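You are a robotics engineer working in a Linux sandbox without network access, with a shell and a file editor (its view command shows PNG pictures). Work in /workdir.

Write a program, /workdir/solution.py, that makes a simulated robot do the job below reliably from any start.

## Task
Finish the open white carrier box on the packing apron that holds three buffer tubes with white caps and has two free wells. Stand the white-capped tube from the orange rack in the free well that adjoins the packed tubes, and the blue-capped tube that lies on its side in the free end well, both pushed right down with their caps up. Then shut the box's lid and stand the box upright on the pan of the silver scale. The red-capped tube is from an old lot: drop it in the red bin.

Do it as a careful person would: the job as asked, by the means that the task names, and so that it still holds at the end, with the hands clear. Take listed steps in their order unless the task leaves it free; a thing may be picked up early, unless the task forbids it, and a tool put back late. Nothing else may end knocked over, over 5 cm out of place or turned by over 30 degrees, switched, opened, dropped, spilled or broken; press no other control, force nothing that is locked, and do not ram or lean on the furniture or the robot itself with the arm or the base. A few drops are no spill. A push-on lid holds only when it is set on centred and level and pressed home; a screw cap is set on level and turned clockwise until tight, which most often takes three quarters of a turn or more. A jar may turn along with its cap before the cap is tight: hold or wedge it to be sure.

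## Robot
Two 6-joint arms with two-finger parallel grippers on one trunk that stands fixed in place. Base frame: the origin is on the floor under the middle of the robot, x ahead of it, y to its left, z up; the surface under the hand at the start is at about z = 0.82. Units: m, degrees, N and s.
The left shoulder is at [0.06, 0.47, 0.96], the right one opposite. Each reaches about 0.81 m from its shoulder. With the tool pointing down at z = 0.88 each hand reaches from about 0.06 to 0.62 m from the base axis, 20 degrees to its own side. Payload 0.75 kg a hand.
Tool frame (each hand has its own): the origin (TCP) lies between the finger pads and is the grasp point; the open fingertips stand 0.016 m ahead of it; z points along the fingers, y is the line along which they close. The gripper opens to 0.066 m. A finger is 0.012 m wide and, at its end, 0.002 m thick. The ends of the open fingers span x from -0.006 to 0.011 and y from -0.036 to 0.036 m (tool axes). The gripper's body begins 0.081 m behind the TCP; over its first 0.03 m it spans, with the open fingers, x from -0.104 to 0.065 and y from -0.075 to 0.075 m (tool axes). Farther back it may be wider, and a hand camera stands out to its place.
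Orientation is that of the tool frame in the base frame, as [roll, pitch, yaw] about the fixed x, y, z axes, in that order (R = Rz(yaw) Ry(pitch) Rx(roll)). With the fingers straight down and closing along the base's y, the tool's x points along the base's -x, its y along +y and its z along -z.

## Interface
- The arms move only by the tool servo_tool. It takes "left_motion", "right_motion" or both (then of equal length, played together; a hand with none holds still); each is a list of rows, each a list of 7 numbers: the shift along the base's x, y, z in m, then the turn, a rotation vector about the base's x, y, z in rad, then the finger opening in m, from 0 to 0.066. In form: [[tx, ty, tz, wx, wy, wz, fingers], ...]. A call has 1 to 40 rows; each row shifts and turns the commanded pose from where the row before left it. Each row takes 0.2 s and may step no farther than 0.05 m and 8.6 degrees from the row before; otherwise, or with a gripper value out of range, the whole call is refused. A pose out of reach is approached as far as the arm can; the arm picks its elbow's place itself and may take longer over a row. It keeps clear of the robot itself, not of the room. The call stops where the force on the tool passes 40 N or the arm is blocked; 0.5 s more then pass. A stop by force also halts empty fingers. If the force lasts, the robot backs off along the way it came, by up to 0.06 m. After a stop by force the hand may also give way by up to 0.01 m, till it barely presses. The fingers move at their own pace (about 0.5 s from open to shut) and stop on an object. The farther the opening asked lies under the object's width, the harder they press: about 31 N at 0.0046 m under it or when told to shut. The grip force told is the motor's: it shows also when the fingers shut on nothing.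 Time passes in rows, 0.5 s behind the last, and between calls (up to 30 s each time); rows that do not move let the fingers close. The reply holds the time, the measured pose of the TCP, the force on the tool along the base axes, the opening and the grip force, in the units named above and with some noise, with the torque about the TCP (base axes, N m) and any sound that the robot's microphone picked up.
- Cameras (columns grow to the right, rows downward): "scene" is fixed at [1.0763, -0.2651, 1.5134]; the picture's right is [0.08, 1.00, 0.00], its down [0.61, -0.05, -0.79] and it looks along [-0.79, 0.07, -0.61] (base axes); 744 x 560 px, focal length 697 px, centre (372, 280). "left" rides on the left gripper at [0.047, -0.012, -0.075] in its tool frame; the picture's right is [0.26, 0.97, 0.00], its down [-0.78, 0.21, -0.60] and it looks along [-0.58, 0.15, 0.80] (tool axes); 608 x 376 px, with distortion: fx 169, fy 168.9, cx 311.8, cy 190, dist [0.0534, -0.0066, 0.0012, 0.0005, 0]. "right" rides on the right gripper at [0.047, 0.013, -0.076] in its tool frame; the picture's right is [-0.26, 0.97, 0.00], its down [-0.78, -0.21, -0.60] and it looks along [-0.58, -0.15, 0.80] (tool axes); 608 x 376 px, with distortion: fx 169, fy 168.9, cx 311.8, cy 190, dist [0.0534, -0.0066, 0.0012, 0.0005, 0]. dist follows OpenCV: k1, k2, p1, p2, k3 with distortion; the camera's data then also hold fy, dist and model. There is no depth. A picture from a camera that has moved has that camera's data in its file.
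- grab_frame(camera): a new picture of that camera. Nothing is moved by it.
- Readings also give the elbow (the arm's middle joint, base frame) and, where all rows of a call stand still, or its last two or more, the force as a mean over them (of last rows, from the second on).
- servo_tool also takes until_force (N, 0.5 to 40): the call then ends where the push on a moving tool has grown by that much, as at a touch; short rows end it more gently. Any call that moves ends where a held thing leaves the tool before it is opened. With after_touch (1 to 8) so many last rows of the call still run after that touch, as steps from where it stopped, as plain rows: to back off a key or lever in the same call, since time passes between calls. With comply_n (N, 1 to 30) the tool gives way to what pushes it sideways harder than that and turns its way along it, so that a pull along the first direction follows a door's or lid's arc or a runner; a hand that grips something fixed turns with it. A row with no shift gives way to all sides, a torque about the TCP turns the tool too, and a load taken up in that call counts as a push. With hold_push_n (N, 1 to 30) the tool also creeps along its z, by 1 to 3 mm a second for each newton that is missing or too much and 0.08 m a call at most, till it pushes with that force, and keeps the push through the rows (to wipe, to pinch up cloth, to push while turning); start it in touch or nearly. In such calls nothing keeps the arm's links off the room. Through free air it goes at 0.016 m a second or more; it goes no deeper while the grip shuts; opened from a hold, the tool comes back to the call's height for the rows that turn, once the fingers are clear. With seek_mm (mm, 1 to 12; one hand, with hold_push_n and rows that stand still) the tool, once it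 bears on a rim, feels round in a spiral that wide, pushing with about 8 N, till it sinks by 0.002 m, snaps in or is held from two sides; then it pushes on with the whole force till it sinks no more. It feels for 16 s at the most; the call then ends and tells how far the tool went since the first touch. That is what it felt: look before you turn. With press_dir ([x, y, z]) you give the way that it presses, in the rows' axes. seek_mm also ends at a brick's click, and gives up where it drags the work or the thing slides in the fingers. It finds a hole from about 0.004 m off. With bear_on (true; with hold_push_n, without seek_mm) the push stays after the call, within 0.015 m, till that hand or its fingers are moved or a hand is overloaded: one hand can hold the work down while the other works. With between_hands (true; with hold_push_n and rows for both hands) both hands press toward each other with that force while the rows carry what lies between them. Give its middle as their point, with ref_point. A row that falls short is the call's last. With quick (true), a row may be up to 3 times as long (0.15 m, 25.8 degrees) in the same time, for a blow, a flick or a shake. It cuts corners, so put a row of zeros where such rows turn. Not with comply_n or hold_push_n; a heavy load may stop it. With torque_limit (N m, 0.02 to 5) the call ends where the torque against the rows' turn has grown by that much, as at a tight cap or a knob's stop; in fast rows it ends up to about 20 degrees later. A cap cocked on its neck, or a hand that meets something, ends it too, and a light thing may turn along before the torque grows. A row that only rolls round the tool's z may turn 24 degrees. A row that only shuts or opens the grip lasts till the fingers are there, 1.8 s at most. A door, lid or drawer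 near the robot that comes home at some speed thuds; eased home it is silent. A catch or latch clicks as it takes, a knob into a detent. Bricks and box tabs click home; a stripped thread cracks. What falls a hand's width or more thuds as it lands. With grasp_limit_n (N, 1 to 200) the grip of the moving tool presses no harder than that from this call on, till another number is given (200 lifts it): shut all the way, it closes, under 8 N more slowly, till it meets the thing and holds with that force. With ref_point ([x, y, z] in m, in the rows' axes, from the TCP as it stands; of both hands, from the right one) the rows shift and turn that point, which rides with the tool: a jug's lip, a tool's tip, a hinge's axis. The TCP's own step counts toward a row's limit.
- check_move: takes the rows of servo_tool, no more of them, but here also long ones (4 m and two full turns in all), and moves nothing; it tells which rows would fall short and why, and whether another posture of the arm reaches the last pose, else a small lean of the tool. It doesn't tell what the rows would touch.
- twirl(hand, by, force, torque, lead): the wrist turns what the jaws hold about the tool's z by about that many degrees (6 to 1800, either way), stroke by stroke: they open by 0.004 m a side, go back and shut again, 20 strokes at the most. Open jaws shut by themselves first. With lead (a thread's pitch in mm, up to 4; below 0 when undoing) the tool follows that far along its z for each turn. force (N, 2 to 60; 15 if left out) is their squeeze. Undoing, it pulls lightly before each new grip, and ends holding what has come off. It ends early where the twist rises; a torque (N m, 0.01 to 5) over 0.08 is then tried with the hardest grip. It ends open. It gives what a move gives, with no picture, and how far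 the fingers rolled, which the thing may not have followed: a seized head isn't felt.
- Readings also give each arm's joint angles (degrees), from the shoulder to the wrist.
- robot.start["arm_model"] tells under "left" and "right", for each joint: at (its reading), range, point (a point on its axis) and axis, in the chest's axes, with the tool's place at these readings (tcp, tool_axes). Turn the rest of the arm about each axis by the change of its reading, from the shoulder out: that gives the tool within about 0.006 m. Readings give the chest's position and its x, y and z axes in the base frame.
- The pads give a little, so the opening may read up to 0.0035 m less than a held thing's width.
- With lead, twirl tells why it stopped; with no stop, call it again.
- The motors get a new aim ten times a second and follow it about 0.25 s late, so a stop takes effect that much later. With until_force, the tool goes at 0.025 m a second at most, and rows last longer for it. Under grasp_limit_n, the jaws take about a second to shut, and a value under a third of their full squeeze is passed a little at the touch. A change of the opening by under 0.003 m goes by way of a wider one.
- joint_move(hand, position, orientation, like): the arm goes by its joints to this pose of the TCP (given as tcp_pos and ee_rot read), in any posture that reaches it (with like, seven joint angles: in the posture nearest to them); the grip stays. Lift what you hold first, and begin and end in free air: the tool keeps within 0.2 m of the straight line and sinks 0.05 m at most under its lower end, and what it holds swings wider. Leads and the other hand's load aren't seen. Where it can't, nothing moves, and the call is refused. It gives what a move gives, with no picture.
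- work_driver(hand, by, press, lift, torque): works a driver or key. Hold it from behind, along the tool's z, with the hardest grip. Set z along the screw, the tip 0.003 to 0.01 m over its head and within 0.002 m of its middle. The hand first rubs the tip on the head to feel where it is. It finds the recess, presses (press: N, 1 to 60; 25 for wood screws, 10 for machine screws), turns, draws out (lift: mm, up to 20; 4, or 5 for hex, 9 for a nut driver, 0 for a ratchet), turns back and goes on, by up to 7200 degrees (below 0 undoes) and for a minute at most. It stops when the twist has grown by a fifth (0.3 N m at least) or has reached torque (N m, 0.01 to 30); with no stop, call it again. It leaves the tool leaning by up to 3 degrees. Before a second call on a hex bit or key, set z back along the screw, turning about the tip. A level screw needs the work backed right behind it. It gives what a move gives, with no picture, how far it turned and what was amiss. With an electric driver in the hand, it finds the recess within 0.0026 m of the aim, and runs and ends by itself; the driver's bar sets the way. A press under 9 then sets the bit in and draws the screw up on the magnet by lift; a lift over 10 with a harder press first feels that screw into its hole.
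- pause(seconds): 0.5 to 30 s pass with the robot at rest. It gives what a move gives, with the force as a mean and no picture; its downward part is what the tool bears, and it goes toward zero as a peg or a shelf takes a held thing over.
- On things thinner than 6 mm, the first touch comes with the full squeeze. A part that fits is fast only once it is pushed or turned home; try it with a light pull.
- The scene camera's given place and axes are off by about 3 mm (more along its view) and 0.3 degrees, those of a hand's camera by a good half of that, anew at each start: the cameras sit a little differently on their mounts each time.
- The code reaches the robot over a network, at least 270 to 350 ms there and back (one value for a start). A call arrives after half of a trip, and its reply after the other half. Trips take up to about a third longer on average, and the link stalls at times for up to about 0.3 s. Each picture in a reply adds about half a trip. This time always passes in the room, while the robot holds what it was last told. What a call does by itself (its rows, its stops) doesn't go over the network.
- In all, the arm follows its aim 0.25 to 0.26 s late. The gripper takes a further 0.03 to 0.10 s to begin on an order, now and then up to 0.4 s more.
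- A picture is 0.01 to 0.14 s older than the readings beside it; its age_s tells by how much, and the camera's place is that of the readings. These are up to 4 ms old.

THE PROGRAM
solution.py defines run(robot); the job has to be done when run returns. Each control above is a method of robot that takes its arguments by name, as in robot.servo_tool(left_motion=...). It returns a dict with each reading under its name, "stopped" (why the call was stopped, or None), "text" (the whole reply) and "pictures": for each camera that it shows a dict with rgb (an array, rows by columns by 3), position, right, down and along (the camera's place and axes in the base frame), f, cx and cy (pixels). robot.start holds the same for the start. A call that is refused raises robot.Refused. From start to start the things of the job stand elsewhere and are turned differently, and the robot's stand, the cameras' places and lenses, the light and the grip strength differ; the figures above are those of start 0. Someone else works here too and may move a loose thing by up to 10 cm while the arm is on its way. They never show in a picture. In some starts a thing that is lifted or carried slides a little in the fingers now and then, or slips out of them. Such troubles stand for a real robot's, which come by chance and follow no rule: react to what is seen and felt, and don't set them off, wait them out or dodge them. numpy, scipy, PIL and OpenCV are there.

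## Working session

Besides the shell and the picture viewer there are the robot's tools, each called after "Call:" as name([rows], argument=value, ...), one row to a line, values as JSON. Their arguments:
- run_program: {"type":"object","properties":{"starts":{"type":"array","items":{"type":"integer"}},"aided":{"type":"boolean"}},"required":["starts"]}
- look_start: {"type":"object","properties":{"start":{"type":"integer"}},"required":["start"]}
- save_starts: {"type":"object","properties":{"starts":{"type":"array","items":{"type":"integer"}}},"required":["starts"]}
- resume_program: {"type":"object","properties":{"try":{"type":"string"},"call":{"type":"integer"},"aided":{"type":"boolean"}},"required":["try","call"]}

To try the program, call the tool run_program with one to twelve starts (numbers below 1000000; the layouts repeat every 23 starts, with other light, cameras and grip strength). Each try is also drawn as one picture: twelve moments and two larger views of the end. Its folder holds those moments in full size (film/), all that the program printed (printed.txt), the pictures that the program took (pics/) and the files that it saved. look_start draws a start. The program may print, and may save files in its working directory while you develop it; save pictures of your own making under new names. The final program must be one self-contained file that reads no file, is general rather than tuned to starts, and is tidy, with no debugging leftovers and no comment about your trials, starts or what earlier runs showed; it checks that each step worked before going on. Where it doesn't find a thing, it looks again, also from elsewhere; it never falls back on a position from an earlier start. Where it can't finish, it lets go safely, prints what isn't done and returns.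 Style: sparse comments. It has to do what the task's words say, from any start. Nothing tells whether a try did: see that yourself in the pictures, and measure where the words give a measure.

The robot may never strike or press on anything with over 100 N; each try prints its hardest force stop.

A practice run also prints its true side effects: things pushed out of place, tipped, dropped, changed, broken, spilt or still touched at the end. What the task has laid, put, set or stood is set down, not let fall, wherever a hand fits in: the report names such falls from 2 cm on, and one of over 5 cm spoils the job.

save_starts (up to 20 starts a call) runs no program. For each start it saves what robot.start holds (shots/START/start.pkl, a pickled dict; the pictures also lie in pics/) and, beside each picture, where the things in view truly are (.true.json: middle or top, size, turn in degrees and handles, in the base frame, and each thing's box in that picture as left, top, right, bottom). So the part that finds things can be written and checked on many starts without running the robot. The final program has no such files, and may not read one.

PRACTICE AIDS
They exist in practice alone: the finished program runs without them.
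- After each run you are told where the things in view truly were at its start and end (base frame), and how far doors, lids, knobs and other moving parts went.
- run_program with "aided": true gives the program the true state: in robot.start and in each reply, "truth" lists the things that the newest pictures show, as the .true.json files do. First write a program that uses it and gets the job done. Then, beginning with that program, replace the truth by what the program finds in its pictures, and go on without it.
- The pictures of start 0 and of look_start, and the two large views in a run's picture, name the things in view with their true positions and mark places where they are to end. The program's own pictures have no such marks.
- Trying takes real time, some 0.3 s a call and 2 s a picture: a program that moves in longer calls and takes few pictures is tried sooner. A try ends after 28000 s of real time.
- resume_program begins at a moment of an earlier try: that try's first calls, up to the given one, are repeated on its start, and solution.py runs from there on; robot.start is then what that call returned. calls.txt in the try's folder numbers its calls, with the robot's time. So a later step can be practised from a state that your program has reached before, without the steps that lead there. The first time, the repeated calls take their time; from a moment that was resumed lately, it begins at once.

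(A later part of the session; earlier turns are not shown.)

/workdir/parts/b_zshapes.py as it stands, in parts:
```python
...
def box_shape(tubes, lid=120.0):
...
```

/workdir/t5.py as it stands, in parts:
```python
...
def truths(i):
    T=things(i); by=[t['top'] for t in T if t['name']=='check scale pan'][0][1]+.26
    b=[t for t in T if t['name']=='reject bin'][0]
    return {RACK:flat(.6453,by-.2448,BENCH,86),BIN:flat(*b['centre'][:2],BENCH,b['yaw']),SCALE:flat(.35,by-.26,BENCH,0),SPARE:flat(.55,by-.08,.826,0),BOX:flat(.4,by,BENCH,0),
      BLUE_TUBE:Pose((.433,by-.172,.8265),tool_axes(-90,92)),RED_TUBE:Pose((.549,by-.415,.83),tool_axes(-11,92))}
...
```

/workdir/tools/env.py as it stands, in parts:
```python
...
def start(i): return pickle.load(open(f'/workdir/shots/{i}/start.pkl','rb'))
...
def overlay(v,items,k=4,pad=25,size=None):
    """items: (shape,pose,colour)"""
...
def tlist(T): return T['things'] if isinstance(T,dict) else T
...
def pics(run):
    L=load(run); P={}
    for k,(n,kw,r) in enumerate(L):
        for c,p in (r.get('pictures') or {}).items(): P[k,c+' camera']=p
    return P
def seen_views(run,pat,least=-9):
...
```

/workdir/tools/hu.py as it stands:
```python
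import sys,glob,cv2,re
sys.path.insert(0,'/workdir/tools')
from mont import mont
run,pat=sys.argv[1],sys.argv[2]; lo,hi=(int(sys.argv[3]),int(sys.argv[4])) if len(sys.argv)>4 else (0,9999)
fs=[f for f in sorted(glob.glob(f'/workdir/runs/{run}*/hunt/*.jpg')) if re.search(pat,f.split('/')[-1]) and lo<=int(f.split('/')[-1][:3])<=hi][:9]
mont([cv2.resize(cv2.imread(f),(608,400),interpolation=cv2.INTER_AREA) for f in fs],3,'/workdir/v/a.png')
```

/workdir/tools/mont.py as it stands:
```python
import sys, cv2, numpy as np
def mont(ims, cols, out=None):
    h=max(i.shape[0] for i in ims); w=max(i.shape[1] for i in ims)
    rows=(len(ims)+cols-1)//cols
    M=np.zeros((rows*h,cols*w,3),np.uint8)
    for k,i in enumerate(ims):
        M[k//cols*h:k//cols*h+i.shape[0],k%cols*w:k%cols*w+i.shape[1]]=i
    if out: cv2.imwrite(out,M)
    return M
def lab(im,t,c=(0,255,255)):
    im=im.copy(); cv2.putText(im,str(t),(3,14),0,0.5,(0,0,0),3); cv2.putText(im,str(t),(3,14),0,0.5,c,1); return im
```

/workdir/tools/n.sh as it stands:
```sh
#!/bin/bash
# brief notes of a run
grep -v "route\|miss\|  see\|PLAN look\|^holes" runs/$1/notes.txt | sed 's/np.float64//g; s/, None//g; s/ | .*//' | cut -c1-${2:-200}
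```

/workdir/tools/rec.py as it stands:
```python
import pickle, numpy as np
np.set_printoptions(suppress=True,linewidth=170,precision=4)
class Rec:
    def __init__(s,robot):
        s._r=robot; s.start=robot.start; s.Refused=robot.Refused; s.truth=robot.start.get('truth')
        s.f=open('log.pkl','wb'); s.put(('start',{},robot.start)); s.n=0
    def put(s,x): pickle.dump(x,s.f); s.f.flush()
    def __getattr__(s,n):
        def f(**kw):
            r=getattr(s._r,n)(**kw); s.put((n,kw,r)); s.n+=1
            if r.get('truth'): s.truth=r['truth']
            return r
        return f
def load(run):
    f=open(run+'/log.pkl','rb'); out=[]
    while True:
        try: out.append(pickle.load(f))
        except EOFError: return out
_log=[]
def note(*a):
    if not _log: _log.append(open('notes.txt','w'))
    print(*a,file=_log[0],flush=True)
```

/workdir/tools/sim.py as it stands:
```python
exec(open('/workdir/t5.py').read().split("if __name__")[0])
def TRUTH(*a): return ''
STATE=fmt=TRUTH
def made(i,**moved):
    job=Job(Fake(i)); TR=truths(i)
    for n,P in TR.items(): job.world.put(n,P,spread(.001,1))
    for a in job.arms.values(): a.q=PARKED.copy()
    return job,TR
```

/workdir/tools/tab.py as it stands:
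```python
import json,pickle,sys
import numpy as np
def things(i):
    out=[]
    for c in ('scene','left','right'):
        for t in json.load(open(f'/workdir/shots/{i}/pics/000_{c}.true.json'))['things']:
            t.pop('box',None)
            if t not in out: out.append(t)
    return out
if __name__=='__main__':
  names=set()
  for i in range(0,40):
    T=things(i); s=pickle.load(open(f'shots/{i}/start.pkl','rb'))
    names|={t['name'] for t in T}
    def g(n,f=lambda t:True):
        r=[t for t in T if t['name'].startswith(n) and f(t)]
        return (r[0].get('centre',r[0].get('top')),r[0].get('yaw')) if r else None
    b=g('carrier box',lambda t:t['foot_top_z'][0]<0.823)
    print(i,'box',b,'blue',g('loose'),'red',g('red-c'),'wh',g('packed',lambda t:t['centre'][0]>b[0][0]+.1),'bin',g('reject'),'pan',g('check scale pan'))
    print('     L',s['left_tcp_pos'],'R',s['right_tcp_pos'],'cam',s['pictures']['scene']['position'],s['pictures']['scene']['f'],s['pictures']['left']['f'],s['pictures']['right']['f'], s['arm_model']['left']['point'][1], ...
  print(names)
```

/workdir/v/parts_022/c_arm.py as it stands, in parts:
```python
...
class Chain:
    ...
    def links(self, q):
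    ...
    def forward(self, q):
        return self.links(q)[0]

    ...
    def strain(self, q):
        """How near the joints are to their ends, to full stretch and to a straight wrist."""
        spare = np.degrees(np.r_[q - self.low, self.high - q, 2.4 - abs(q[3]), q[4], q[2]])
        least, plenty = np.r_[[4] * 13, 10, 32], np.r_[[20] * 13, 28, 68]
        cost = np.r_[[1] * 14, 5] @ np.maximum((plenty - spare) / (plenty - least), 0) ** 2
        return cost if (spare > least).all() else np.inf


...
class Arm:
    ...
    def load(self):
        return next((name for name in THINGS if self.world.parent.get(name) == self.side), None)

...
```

View /workdir/v/a.png

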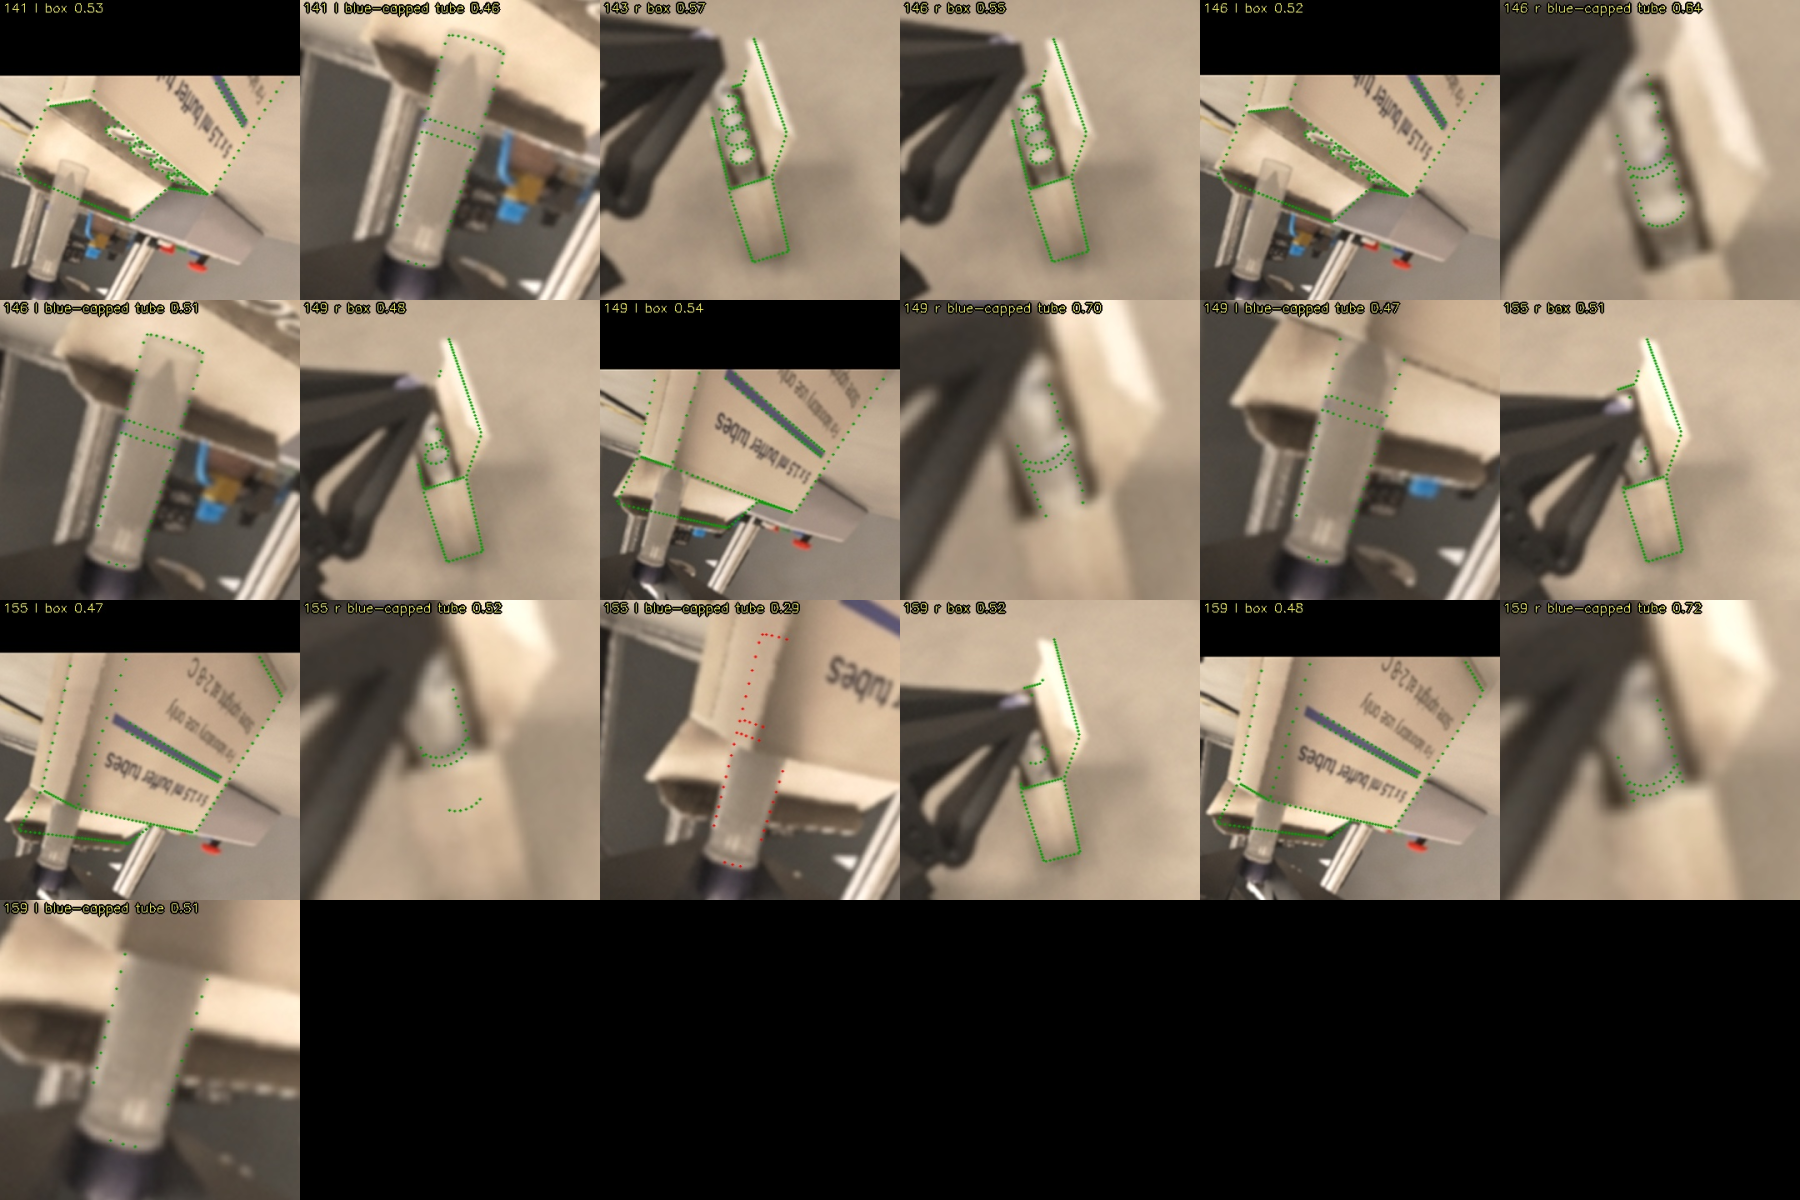

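```bash
cd /workdir && cat > t6.py <<'E'
exec(open('/workdir/tools/env.py').read())
ims=[]
for k,V,name,merit,P in seen_views('runs/024_start43','box'):
    if k in (149,155,159,165) and V.camera[0]=='l':
        ims.append(lab(overlay(V,[(box_shape(4),P,(0,160,0))],size=800,pad=30),'%d %.2f'%(k,merit)))
mont(ims,2,'v/a.png')
E
OMP_NUM_THREADS=1 python t6.py
```

```text
(no output)
```

View /workdir/v/a.png

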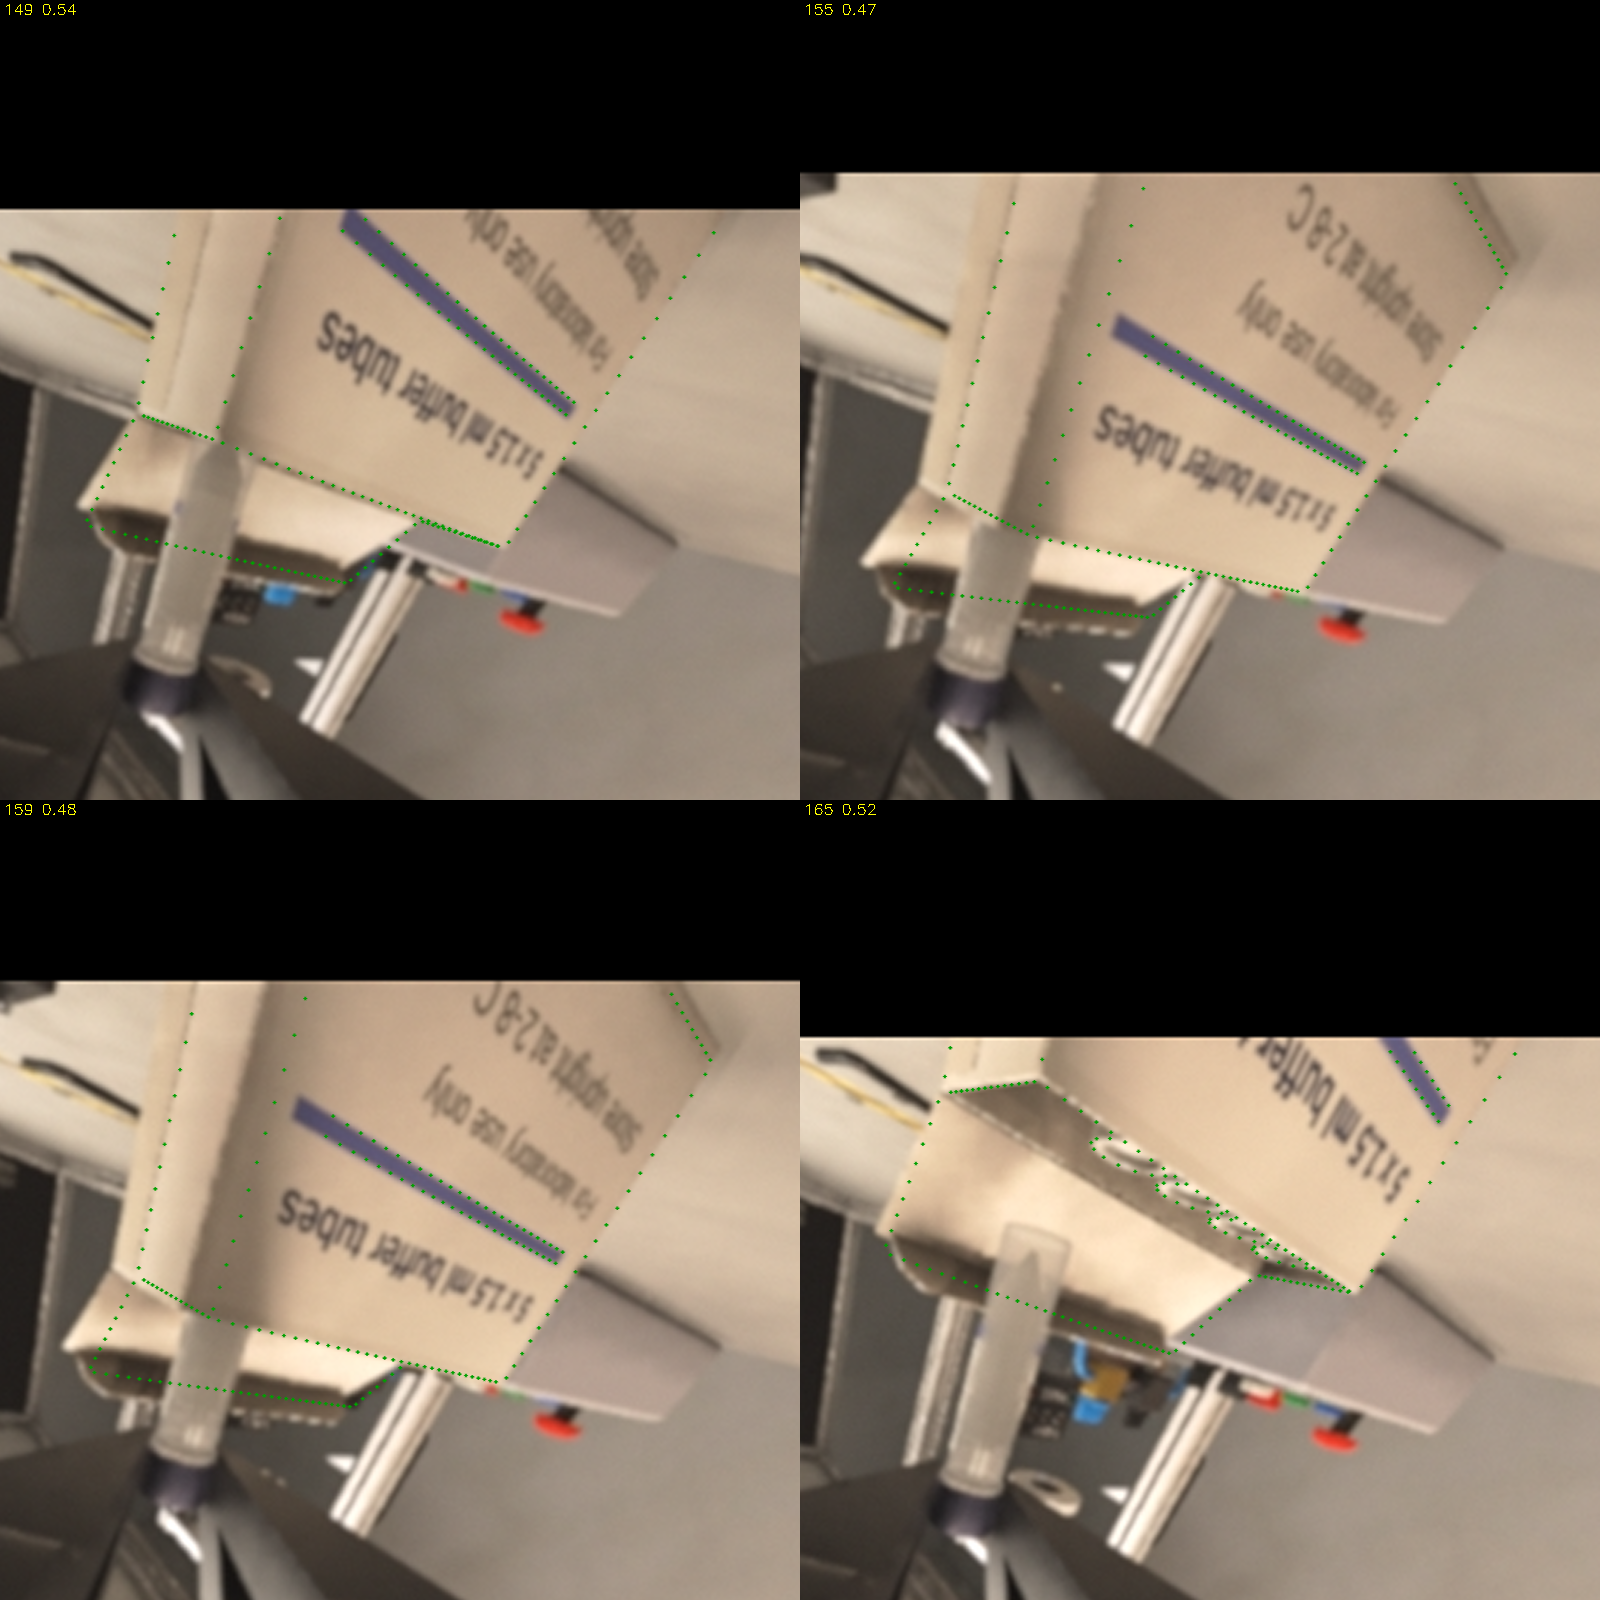

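```bash
cd /workdir && tools/n.sh 024_start47 170 | sed -n 1,48p; echo; tools/n.sh 024_start46 170 | sed -n 1,40p | grep -v ^tip
```

```text
cwd /workdir/runs/024_start47
HUNT 0 s rack 0.65 (0.647 -0.162 86)
HUNT 0 s bin 0.52 (0.328 -0.341 -66)
HUNT 0 s scale 0.62 (0.353 -0.184 0)
HUNT 0 s spare box 0.81 (0.551 -0.007 1)
HUNT 3 l box 0.07 (0.371 0.067 180)
HUNT 5 l box 0.68 (0.404 0.075 -0)
HUNT 7 l box 0.69 (0.404 0.077 -1)
STEP stand the white-capped tube in its well 7 59.4
PLAN take the white-capped tube 0.25 ['right', 'h40 l45', '']
gripped 0.0112 [5.1 0.9 11.0]
held [3.7 -0.0 10.3] 46.69565086532501
PLAN put the white-capped tube in 0.20 [10]
FAULT drop white-capped tube [0.4905 0.0053 0.994 ] 21
TROUBLE Lost('the white-capped tube is not where it was') 23
SEATED 0.23 tint -0.02 proud -2.5 [([0.4, 0.08, 0.845], 0, -90.0)] [([0.4, 0.08, 0.845], 0, -90.0), ([0.417, 0.08, 0.883], 120.0)]
PLAN get at the lid 0.04 ['left', 'h0 l0']
pressed [-0.9 -15.7 46.0] [ 2.9 -3.   5.2]
SEATED 0.21 tint -0.02 proud -2.3 [([0.4, 0.08, 0.845], 0, -90.0)] [([0.4, 0.08, 0.845], 0, -90.0), ([0.417, 0.08, 0.883], 120.0)]
TROUBLE Lost('the white-capped tube is not where it was') 33
HUNT 35 s white-capped tube 0.43 (0.369 0.002 -89)
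HUNT 37 r white-capped tube 0.38 (0.422 0.021 171)
HUNT 39 r white-capped tube 0.35 (0.432 -0.092 -85)
HUNT 42 l white-capped tube 0.50 (0.432 -0.093 -87)
HUNT 44 l white-capped tube 0.32 (0.400 0.121 89)
HUNT 46 l white-capped tube 0.38 (0.435 -0.093 -78)
HUNT 48 s white-capped tube 0.41 (0.370 0.002 -89)
HUNT 50 l white-capped tube 0.51 (0.432 0.019 168)
PLAN take the white-capped tube 2.52 ['left', 'h-12 l7', '']
gripped 0.0114 [2.5 -0.9 12.5]
held [2.8 -0.1 12.7] 80.16789740503518
PLAN put the white-capped tube in 0.29 [0]
TROUBLE Lost('the box is not where it was') 66
HUNT 69 r box 0.67 (0.363 0.105 -31)
HUNT 71 r box 0.66 (0.363 0.105 -31)
PLAN put the white-capped tube in 0.37 [20]
tip [-6.3 2.5 59.3] [-0.8 -0.7] held [2.7 -0.1 12.4] [([0.35, 0.097, 0.902], 1, 74.0)] [([0.363, 0.104, 0.845], 0, -121.0), ([0.382, 0.092, 0.878], 150.0)]
PLAN watch the box 0.53 ['', 80, 50, 90, 0.16]
tip [-0.8 0.2 60.6] [-2.9 -0.4] held [3.0 -0.0 11.0] [([0.354, 0.092, 0.904], 4, 73.0)] [([0.363, 0.104, 0.845], 0, -121.0), ([0.382, 0.092, 0.878], 150.0)]
tip [0.3 0.1 45.8] [-3.1 -0.2] held [3.0 0.0 10.9] [([0.355, 0.092, 0.889], 4, 73.0)] [([0.363, 0.104, 0.845], 0, -121.0), ([0.382, 0.092, 0.878], 150.0)]
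tip [-1.6 -0.9 35.2] [-2.8  0.1] held [3.0 0.0 10.9] [([0.355, 0.092, 0.878], 3, 73.0)] [([0.363, 0.104, 0.845], 0, -121.0), ([0.382, 0.092, 0.878], 150.0)]
tip [2.0 0.2 35.9] [-3.5 -0.2] held [3.0 0.0 11.2] [([0.357, 0.091, 0.879], 3, 75.0)] [([0.363, 0.104, 0.845], 0, -121.0), ([0.382, 0.092, 0.878], 150.0)]
tip [0.5 -1.1 36.9] [-3.3 -0.2] held [2.8 0.1 11.2] [([0.355, 0.092, 0.88], 3, 72.0)] [([0.363, 0.104, 0.845], 0, -121.0), ([0.382, 0.093, 0.878], 150.0)]
tip [-0.0 0.7 28.6] [-2.7 -0. ] held [2.8 0.1 11.2] [([0.356, 0.093, 0.872], 2, 73.0)] [([0.363, 0.104, 0.845], 0, -121.0), ([0.382, 0.093, 0.878], 150.0)]
IN after 1
SEATED 0.85 tint -0.00 proud -0.0 [([0.356, 0.091, 0.845], 0, 75.0)] [([0.363, 0.105, 0.845], 0, -121.0), ([0.382, 0.093, 0.878], 150.0)]
STEP stand the blue-capped tube in its well 110 456.6
HUNT 112 s blue-capped tube 0.44 (0.432 -0.095 -85)

cwd /workdir/runs/024_start46
HUNT 0 s rack 0.52 (0.652 -0.165 -95)
HUNT 0 s bin 0.59 (0.356 -0.458 -162)
HUNT 0 s scale 0.63 (0.359 -0.176 -0)
HUNT 0 s spare box 0.31 (0.712 -0.147 5)
HUNT 3 l spare box 0.15 (0.493 -0.309 -4)
HUNT 5 l spare box 0.23 (0.560 -0.063 2)
HUNT 7 s spare box 0.33 (0.409 0.354 105)
HUNT 9 l spare box -0.12 (0.409 0.341 83)
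HUNT 11 l spare box 0.20 (0.585 0.652 177)
HUNT 14 r spare box 0.16 (0.430 -0.526 -83)
HUNT 17 l spare box 0.20 (0.560 0.121 7)
HUNT 19 l box 0.23 (0.520 -0.276 171)
HUNT 21 l box 0.70 (0.407 0.085 -0)
HUNT 23 l box 0.71 (0.407 0.087 -0)
STEP stand the white-capped tube in its well 23 143.8
PLAN take the white-capped tube 0.13 ['right', 'h10 l55', '']
gripped 0.0111 [5.2 0.1 11.0]
held [4.5 -0.1 10.2] 57.5537307141774
PLAN put the white-capped tube in 0.11 [10]
FAULT drop white-capped tube [0.4659 0.0303 0.97  ] 37
TROUBLE Lost('the white-capped tube is not where it was') 39
SEATED 0.22 tint -0.00 proud -2.5 [([0.4, 0.08, 0.845], 0, -90.0)] [([0.4, 0.08, 0.845], 0, -90.0), ([0.417, 0.08, 0.883], 120.0)]
PLAN get at the lid 0.01 ['left', 'h0 l0']
pressed [0.5 -15.5 46.5] [ 3.3 -5.4  6.1]
SEATED 0.18 tint -0.00 proud -1.0 [([0.4, 0.08, 0.845], 0, -90.0)] [([0.4, 0.08, 0.845], 0, -90.0), ([0.418, 0.08, 0.883], 122.6)]
TROUBLE Lost('the white-capped tube is not where it was') 51
HUNT 53 s white-capped tube 0.37 (0.422 -0.082 -91)
HUNT 55 r white-capped tube 0.55 (0.434 -0.089 -84)
PLAN take the white-capped tube 0.47 ['right', 'h96 l14', '']
gripped 0.0111 [2.9 0.3 12.7]
held [3.6 0.0 12.3] 75.80443492502138
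PLAN put the white-capped tube in 0.14 [10]
PLAN watch the box 0.58 ['', -80, 50, -135, 0.16]
```

```bash
cd /workdir && cat > t6.py <<'E'
exec(open('/workdir/tools/env.py').read())
L=load('runs/024_start47')
for k,(n,kw,r) in enumerate(L):
    if 48<=k<=67 and r.get('truth'):
        T=[(t['name'],t.get('centre'),t.get('yaw'),t.get('now')) for t in tlist(r['truth']) if ('carrier' in t['name'] or 'lid' in t['name']) and t.get('centre',[1])[0]<.5]
        print(k,n,T)
P=pics('runs/024_start47')
ims=[lab(np.ascontiguousarray(p['rgb'][...,::-1]),str(k)) for (k,c),p in P.items() if 50<=k<=66 and c[0]!='s']
mont(ims,3,'v/a.png')
E
OMP_NUM_THREADS=1 python t6.py; grep -a -A3 "h-12 l7" runs/024_start47/notes.txt; grep -a -A6 "^held \[2.8" runs/024_start47/notes.txt; python tools/hu.py 024_start46 white; cp v/a.png v/b.png;  OMP_NUM_THREADS=1 python t6.py >/dev/null
```

```text
48 grab_frame [('box lid', [0.417, 0.08, 0.883], None, 120.0), ('carrier box', [0.4, 0.08, 0.845], -90.0, None)]
49 servo_tool [('box lid', [0.417, 0.08, 0.883], None, 120.0), ('carrier box', [0.4, 0.08, 0.845], -90.0, None)]
50 grab_frame [('box lid', [0.417, 0.08, 0.883], None, 120.0), ('carrier box', [0.4, 0.08, 0.845], -90.0, None)]
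51 servo_tool [('box lid', [0.417, 0.08, 0.883], None, 120.0), ('carrier box', [0.4, 0.08, 0.845], -90.0, None)]
52 grab_frame [('box lid', [0.417, 0.08, 0.883], None, 120.0), ('carrier box', [0.4, 0.08, 0.845], -90.0, None)]
53 servo_tool [('box lid', [0.407, 0.079, 0.878], None, 150.0), ('carrier box', [0.386, 0.085, 0.845], -106.0, None)]
54 grab_frame [('box lid', [0.407, 0.079, 0.878], None, 150.0), ('carrier box', [0.386, 0.085, 0.845], -106.0, None)]
55 servo_tool [('box lid', [0.402, 0.079, 0.878], None, 150.0), ('carrier box', [0.381, 0.087, 0.845], -110.0, None)]
56 grab_frame [('box lid', [0.402, 0.079, 0.878], None, 150.0), ('carrier box', [0.381, 0.087, 0.845], -110.0, None)]
57 servo_tool [('box lid', [0.399, 0.08, 0.878], None, 150.0), ('carrier box', [0.379, 0.088, 0.845], -112.0, None)]
58 servo_tool [('box lid', [0.399, 0.08, 0.878], None, 150.0), ('carrier box', [0.379, 0.088, 0.845], -112.0, None)]
59 servo_tool [('box lid', [0.399, 0.08, 0.878], None, 150.0), ('carrier box', [0.379, 0.088, 0.845], -112.0, None)]
60 servo_tool [('box lid', [0.399, 0.08, 0.878], None, 150.0), ('carrier box', [0.379, 0.088, 0.845], -112.0, None)]
61 servo_tool [('box lid', [0.399, 0.08, 0.878], None, 150.0), ('carrier box', [0.379, 0.088, 0.845], -112.0, None)]
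62 servo_tool [('box lid', [0.399, 0.08, 0.878], None, 150.0), ('carrier box', [0.379, 0.088, 0.845], -112.0, None)]
63 grab_frame [('box lid', [0.399, 0.08, 0.878], None, 150.0), ('carrier box', [0.379, 0.088, 0.845], -112.0, None)]
64 servo_tool [('box lid', [0.399, 0.081, 0.873], None, 150.0), ('carrier box', [0.373, 0.097, 0.848], -122.0, None)]
65 servo_tool [('box lid', [0.399, 0.081, 0.873], None, 150.0), ('carrier box', [0.373, 0.097, 0.848], -122.0, None)]
66 grab_frame [('box lid', [0.399, 0.081, 0.873], None, 150.0), ('carrier box', [0.373, 0.097, 0.848], -122.0, None)]
67 servo_tool [('box lid', [0.382, 0.092, 0.878], None, 150.0), ('carrier box', [0.363, 0.104, 0.845], -121.0, None)]
PLAN take the white-capped tube 2.52 ['left', 'h-12 l7', '']
    route l 0.04 0.004 [0.024 0.002]
  see 52 l white 0.55/0.54 n88 [0.2 1.4 1.5 -0.0 -0.2 0.1]  
  see 54 l white 0.56/0.56 n88 [-0.3 -0.2 -0.6 0.3 0.0 0.1]  
held [2.8 -0.1 12.7] 80.16789740503518
PLAN put the white-capped tube in 0.29 [0]
    route l 0.1 0.002 [-0.001  0.008]
  see 66 l box 0.30/0.26 n116 [8.0 2.4 3.7 -0.2 -0.6 -1.8] wide REJECT
TROUBLE Lost('the box is not where it was') 66
PLAN look there 2.19 ['right', '']
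    route l 0 0.027 [0.056 0.095]
```

View /workdir/v/a.png

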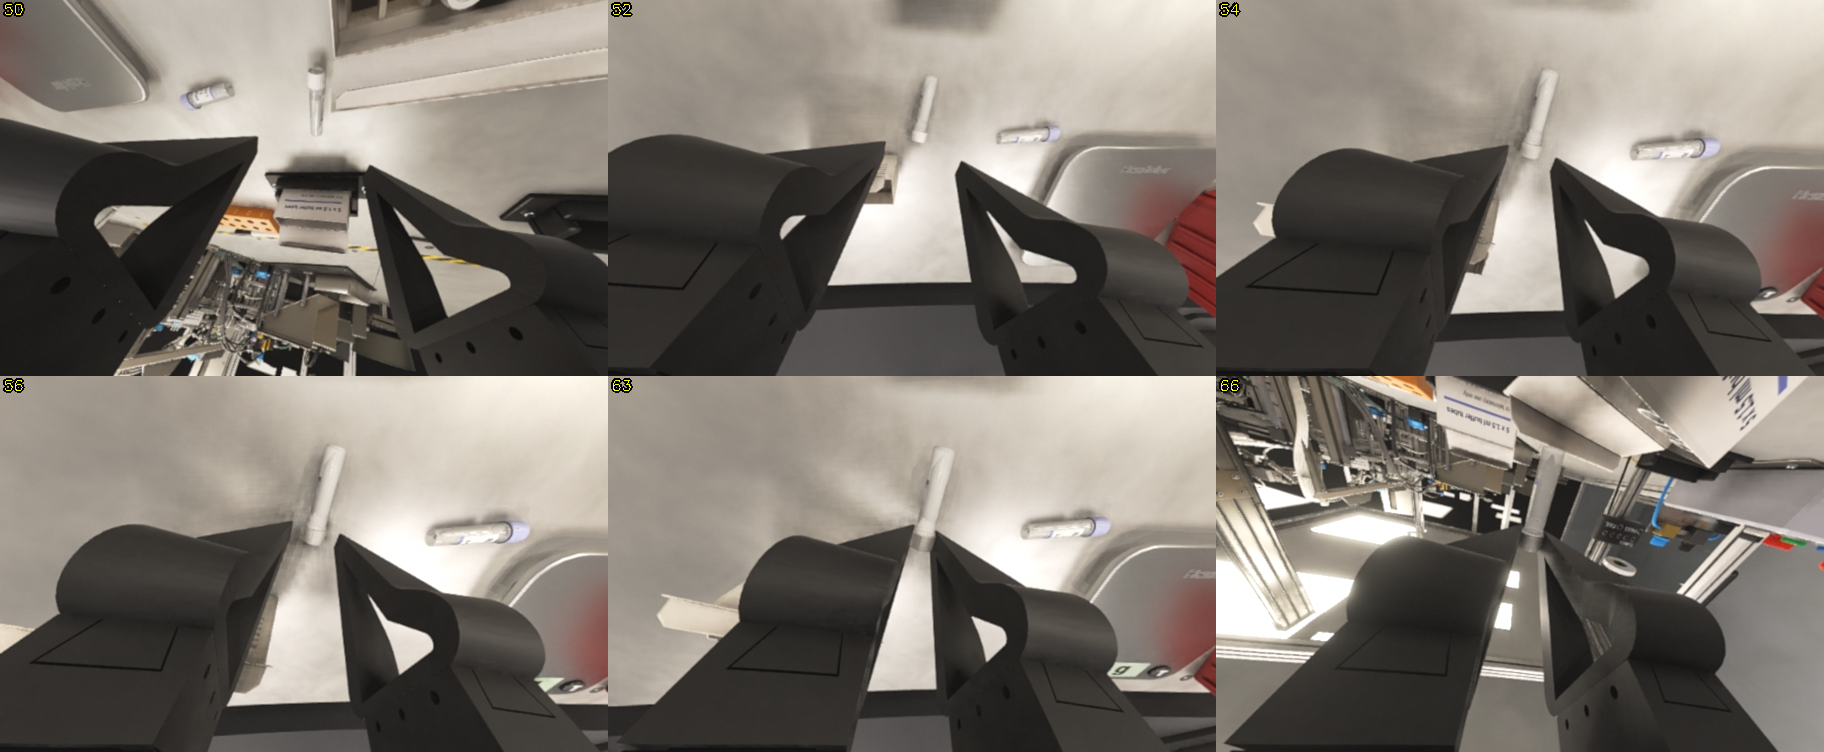

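View /workdir/v/b.png

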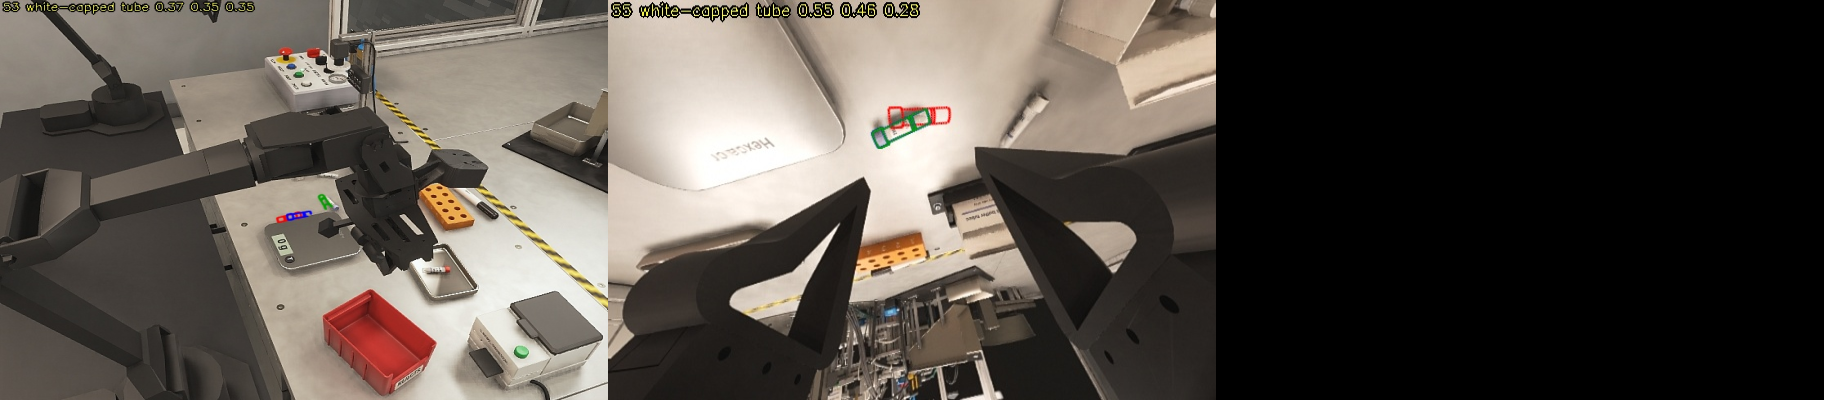

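```bash
cd /workdir && python tools/hu.py 024_start46 spare; cat t5.py tools/ed.py
```

```text
exec(open('tools/env.py').read())
from tab import things
cv2.setNumThreads(1)
def nop(*a): pass
TRACE=HUNT=PLAN=MISS=ROUTE=STOP=note=nop
import os; SHOW=os.environ.get('SHOW'); IMS=[]
class Fake:
    def __init__(s,i): s.start=start(i)
def truths(i):
    T=things(i); by=[t['top'] for t in T if t['name']=='check scale pan'][0][1]+.26
    b=[t for t in T if t['name']=='reject bin'][0]
    return {RACK:flat(.6453,by-.2448,BENCH,86),BIN:flat(*b['centre'][:2],BENCH,b['yaw']),SCALE:flat(.35,by-.26,BENCH,0),SPARE:flat(.55,by-.08,.826,0),BOX:flat(.4,by,BENCH,0),
      BLUE_TUBE:Pose((.433,by-.172,.8265),tool_axes(-90,92)),RED_TUBE:Pose((.549,by-.415,.83),tool_axes(-11,92))}
def judge(job,v,name,TR):
    for n in TR: job.world.forget(n)
    for n in TR:
        if n==name: break
        job.world.put(n,TR[n],spread(.001,1))
    t=time.time(); F=job.candidates(v,name); t=time.time()-t; true=TR[name]; ax=2 if name in CAPS else 0
    ok=[norm((f.pose.p-true.p)[:2])<.018 and (angle(f.pose.R[:,ax],true.R[:,ax])<25 or name in(RACK,BIN,SPARE) and angle(f.pose.R[:,ax],true.R[:,ax])>160) for f in F]
    wrong=[f for f in F if norm((f.pose@SIGNS[name].spot-true@SIGNS[name].spot)[:2])>.03 and norm((f.pose.p-true.p)[:2])>.04]
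    if SHOW:
        im=bgr(v).copy(); sh=job.bare_shape(name); im[v.free==0]//=2; im[v.free==0,0]+=60
        for f,c in list(zip(F,((0,200,0),(255,0,0),(0,0,255))))[::-1]:
            for u in in_picture(v,f.pose,sh(f.pose.inv@v.pose.p))[1]: cv2.circle(im,tuple(np.round(u*16).astype(int)),12,c,-1,cv2.LINE_AA,4)
        IMS.append(lab(im,' '.join('%.2f'%f.merit for f in F[:3])))
    r=ok.index(True) if any(ok) else -1
    return '| %s %d %.2f/%.2f'%(name[:3],r,F[r].merit if r>=0 else 0,wrong[0].merit if wrong else 0)
if __name__=='__main__':
  names=[n for n in THINGS if n.split()[0].split('-')[0] in sys.argv[1].split(',')]
  HN=[n for n in THINGS if n.split()[0].split('-')[0] in os.environ.get('HN',sys.argv[1]).split(',')]
  for a in sys.argv[2:]:
    if a[0]=='r': print()
    if a.startswith('runs'):
        i=int(a.split('start')[1]); job=Scout(Fake(i%23)); TR=truths(i%23); L=load(a); f=open(a+'/hunts.pkl','rb'); done=set()
        while True:
            try: k,cam,name,P,free=pickle.load(f)
            except EOFError: break
            if k in done or name not in HN or L[k][0]!='grab_frame' or cam.split()[0] not in L[k][2]['pictures']: continue
            done.add(k); v=View(L[k][2]['pictures'][cam.split()[0]]); v.pose=Pose(*P); v.camera=cam; v.free=np.unpackbits(free)[:v.free.size].reshape(v.free.shape)
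            print(i,k,cam[0],*[judge(job,v,n,TR)+'%s'%('*' if v.sees(v.project(TR[n]@SIGNS[n].spot)) else ' ') for n in names],end='  ',flush=True)
    else:
        i=int(a); job=Scout(Fake(i)); v=job.look('scene',job.robot.start['pictures']['scene'])
        print('%2d'%i,*[judge(job,v,n,truths(i)) for n in names],flush=True)
  if SHOW: mont([cv2.resize(i,(620,int(620*i.shape[0]/i.shape[1]))) for i in IMS],3,'v/a.png')
def sub(f,a,b):
    f='/workdir/parts/'+f; s=open(f).read(); assert s.count(a)>=1,(f,a); open(f,'w').write(s.replace(a,b,1))
def between(f,a,b,new):
    f='/workdir/parts/'+f; s=open(f).read(); i=s.index(a); j=len(s) if b is None else s.index(b,i); open(f,'w').write(s[:i]+new+s[j:])
```

View /workdir/v/a.png

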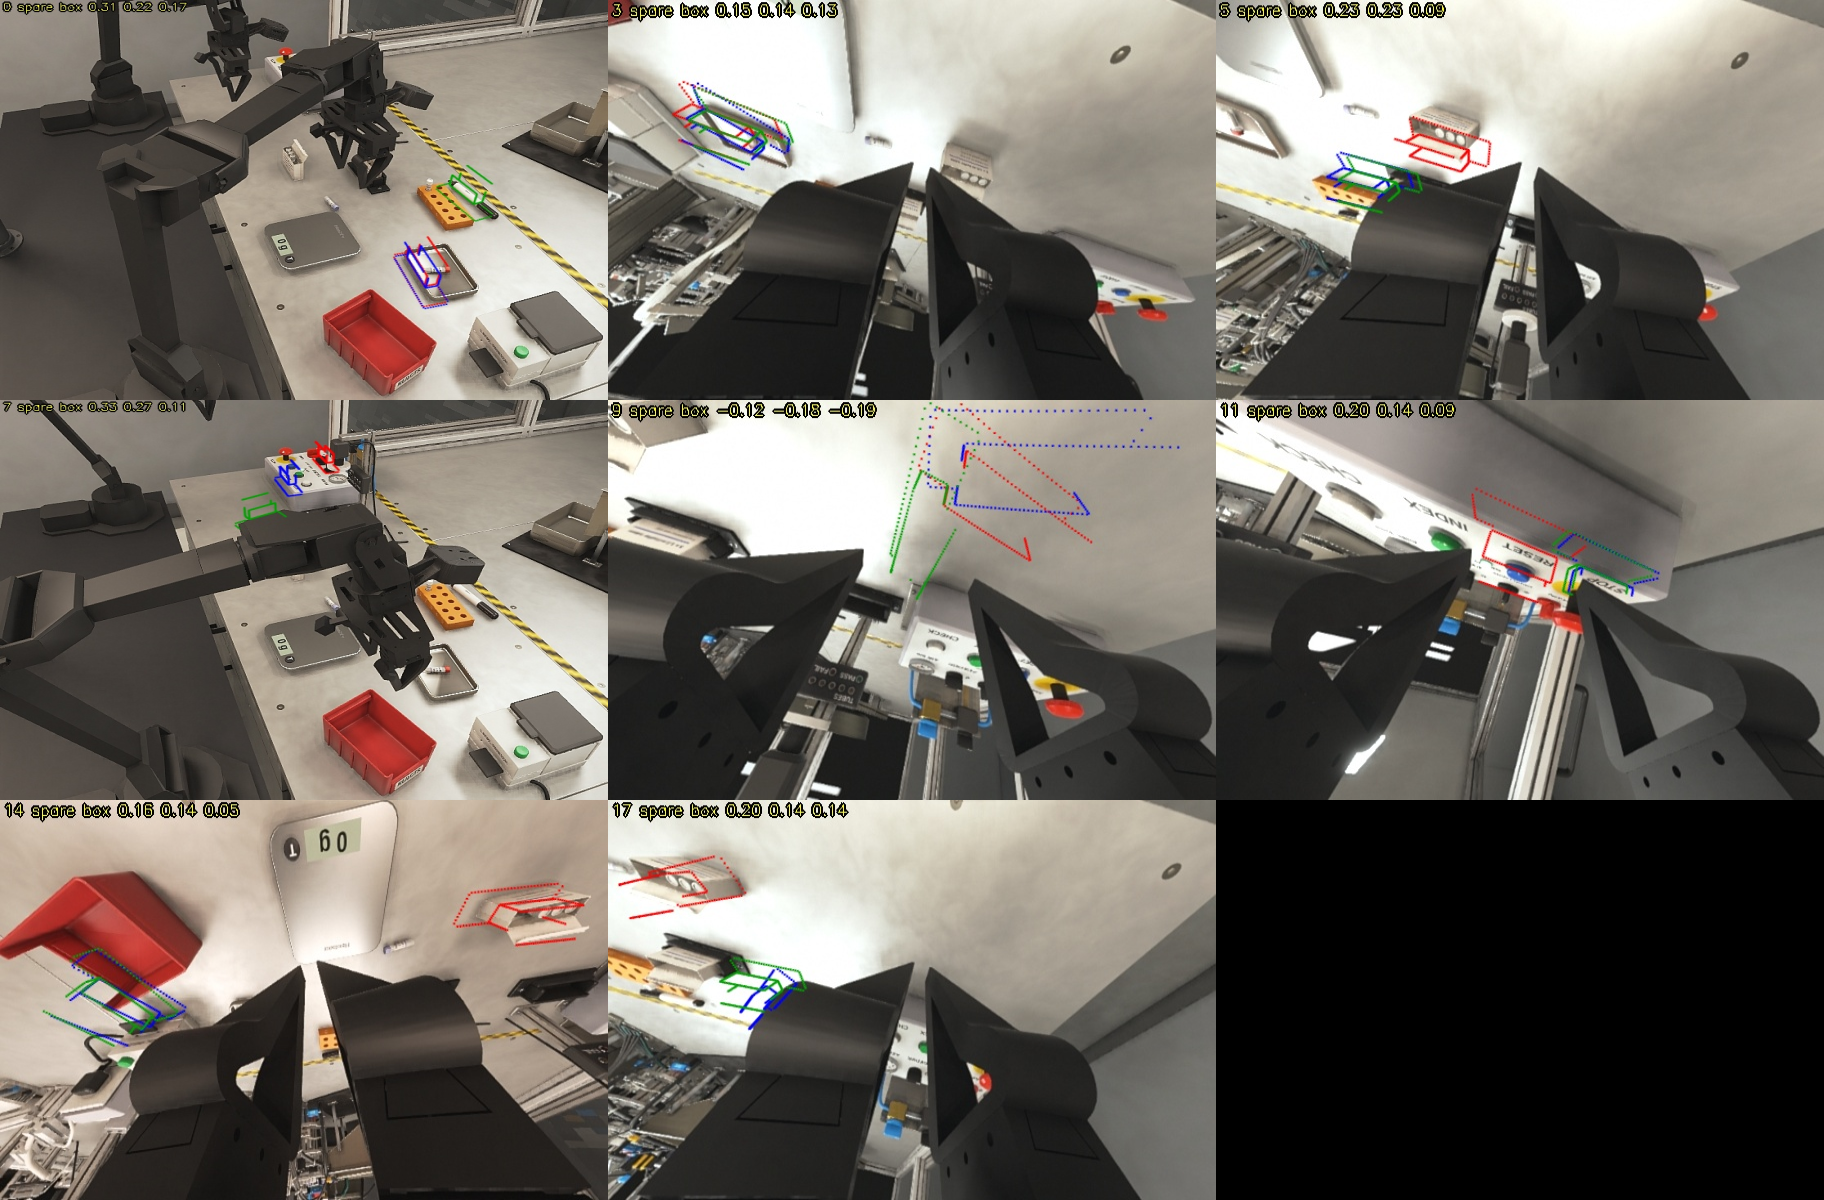

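```bash
cd /workdir && cat > t6.py <<'E'
exec(open('/workdir/tools/sim.py').read())
job,TR=made(0)
print({s:np.degrees([a.chain.low,a.chain.high]).round(0).tolist() for s,a in job.arms.items()})
for q in ([-5,-25,108,0,85,0],[-5,-45,125,0,90,0],[-5,-50,120,0,90,0],[-25,-45,120,0,90,0]):
    a=job.arms['right']; print(q,a.chain.forward(np.radians(q)).p.round(3),a.chain.links(np.radians(q))[2][[2,4]].round(3).tolist(),a.chain.strain(np.radians(q)))
for i in range(0,40): 
    s=start(i); print(i,np.round(s['pictures']['scene']['position'],2),round(truths(i)[BOX].p[1],2),end=' | ')
E
OMP_NUM_THREADS=1 python t6.py
```

```text
{'left': [[-175.0, -104.0, 2.0, -175.0, -105.0, -175.0], [175.0, 70.0, 178.0, 175.0, 126.0, 175.0]], 'right': [[-175.0, -104.0, 2.0, -175.0, -105.0, -175.0], [175.0, 70.0, 178.0, 175.0, 126.0, 175.0]]}
[-5, -25, 108, 0, 85, 0] [ 0.326 -0.493  1.098] [[-0.013, -0.464, 1.257], [0.284, -0.49, 1.294]] 0.0
[-5, -45, 125, 0, 90, 0] [ 0.22  -0.484  1.07 ] [[-0.109, -0.455, 1.214], [0.185, -0.481, 1.266]] 0.0
[-5, -50, 120, 0, 90, 0] [ 0.218 -0.484  1.113] [[-0.131, -0.453, 1.198], [0.15, -0.478, 1.301]] 0.0
[-25, -45, 120, 0, 90, 0] [ 0.215 -0.542  1.099] [[-0.094, -0.398, 1.214], [0.169, -0.521, 1.292]] 0.0
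0 [ 1.08 -0.27  1.51] 0.08 | 1 [ 0.65 -0.67  1.56] 0.08 | 2 [ 0.71 -0.81  1.96] 0.03 | 3 [ 0.68 -0.75  1.51] 0.13 | 4 [ 0.53 -0.95  1.84] 0.13 | 5 [ 1.01 -0.29  1.53] 0.13 | 6 [ 1.1  -0.15  1.45] 0.13 | 7 [1.03 0.08 1.47] 0.13 | 8 [ 0.64 -0.72  1.54] 0.08 | 9 [0.96 0.15 1.52] 0.13 | 10 [ 0.59 -0.89  1.93] 0.13 | 11 [ 0.83 -0.95  1.52] 0.13 | 12 [0.95 0.2  1.5 ] 0.13 | 13 [ 0.24 -0.81  1.49] 0.08 | 14 [ 0.41 -0.9   1.6 ] 0.03 | 15 [ 0.25 -1.05  1.73] 0.13 | 16 [ 0.16 -0.78  1.78] 0.13 | 17 [ 0.57 -0.67  1.69] 0.08 | 18 [ 0.38 -0.85  1.44] 0.13 | 19 [ 0.23 -1.1   1.74] 0.08 | 20 [-0.19  0.45  1.57] 0.33 | 21 [0.99 0.22 1.43] 0.13 | 22 [0.81 0.34 1.47] 0.08 | 23 [ 1.03 -0.54  1.47] 0.08 | 24 [ 0.62 -0.83  1.76] 0.08 | 25 [ 0.74 -0.81  1.42] 0.03 | 26 [0.93 0.29 1.45] 0.13 | 27 [ 0.31 -0.81  1.78] 0.13 | 28 [ 0.37 -0.78  1.59] 0.13 | 29 [ 0.34 -0.88  1.5 ] 0.13 | 30 [ 0.23 -0.73  1.64] 0.13 | 31 [ 0.86 -0.56  1.51] 0.08 | 32 [ 1.05 -0.4   1.43] 0.13 | 33 [ 1.16 -0.23  1.48] 0.13 | 34 [ 1.02 -0.38  1.49] 0.13 | 35 [1.05 0.09 1.41] 0.13 | 36 [ 0.28 -0.76  1.57] 0.08 | 37 [ 1.02 -0.49  1.52] 0.03 | 38 [ 0.48 -0.89  1.72] 0.13 | 39 [0.95 0.27 1.49] 0.13 | 
```

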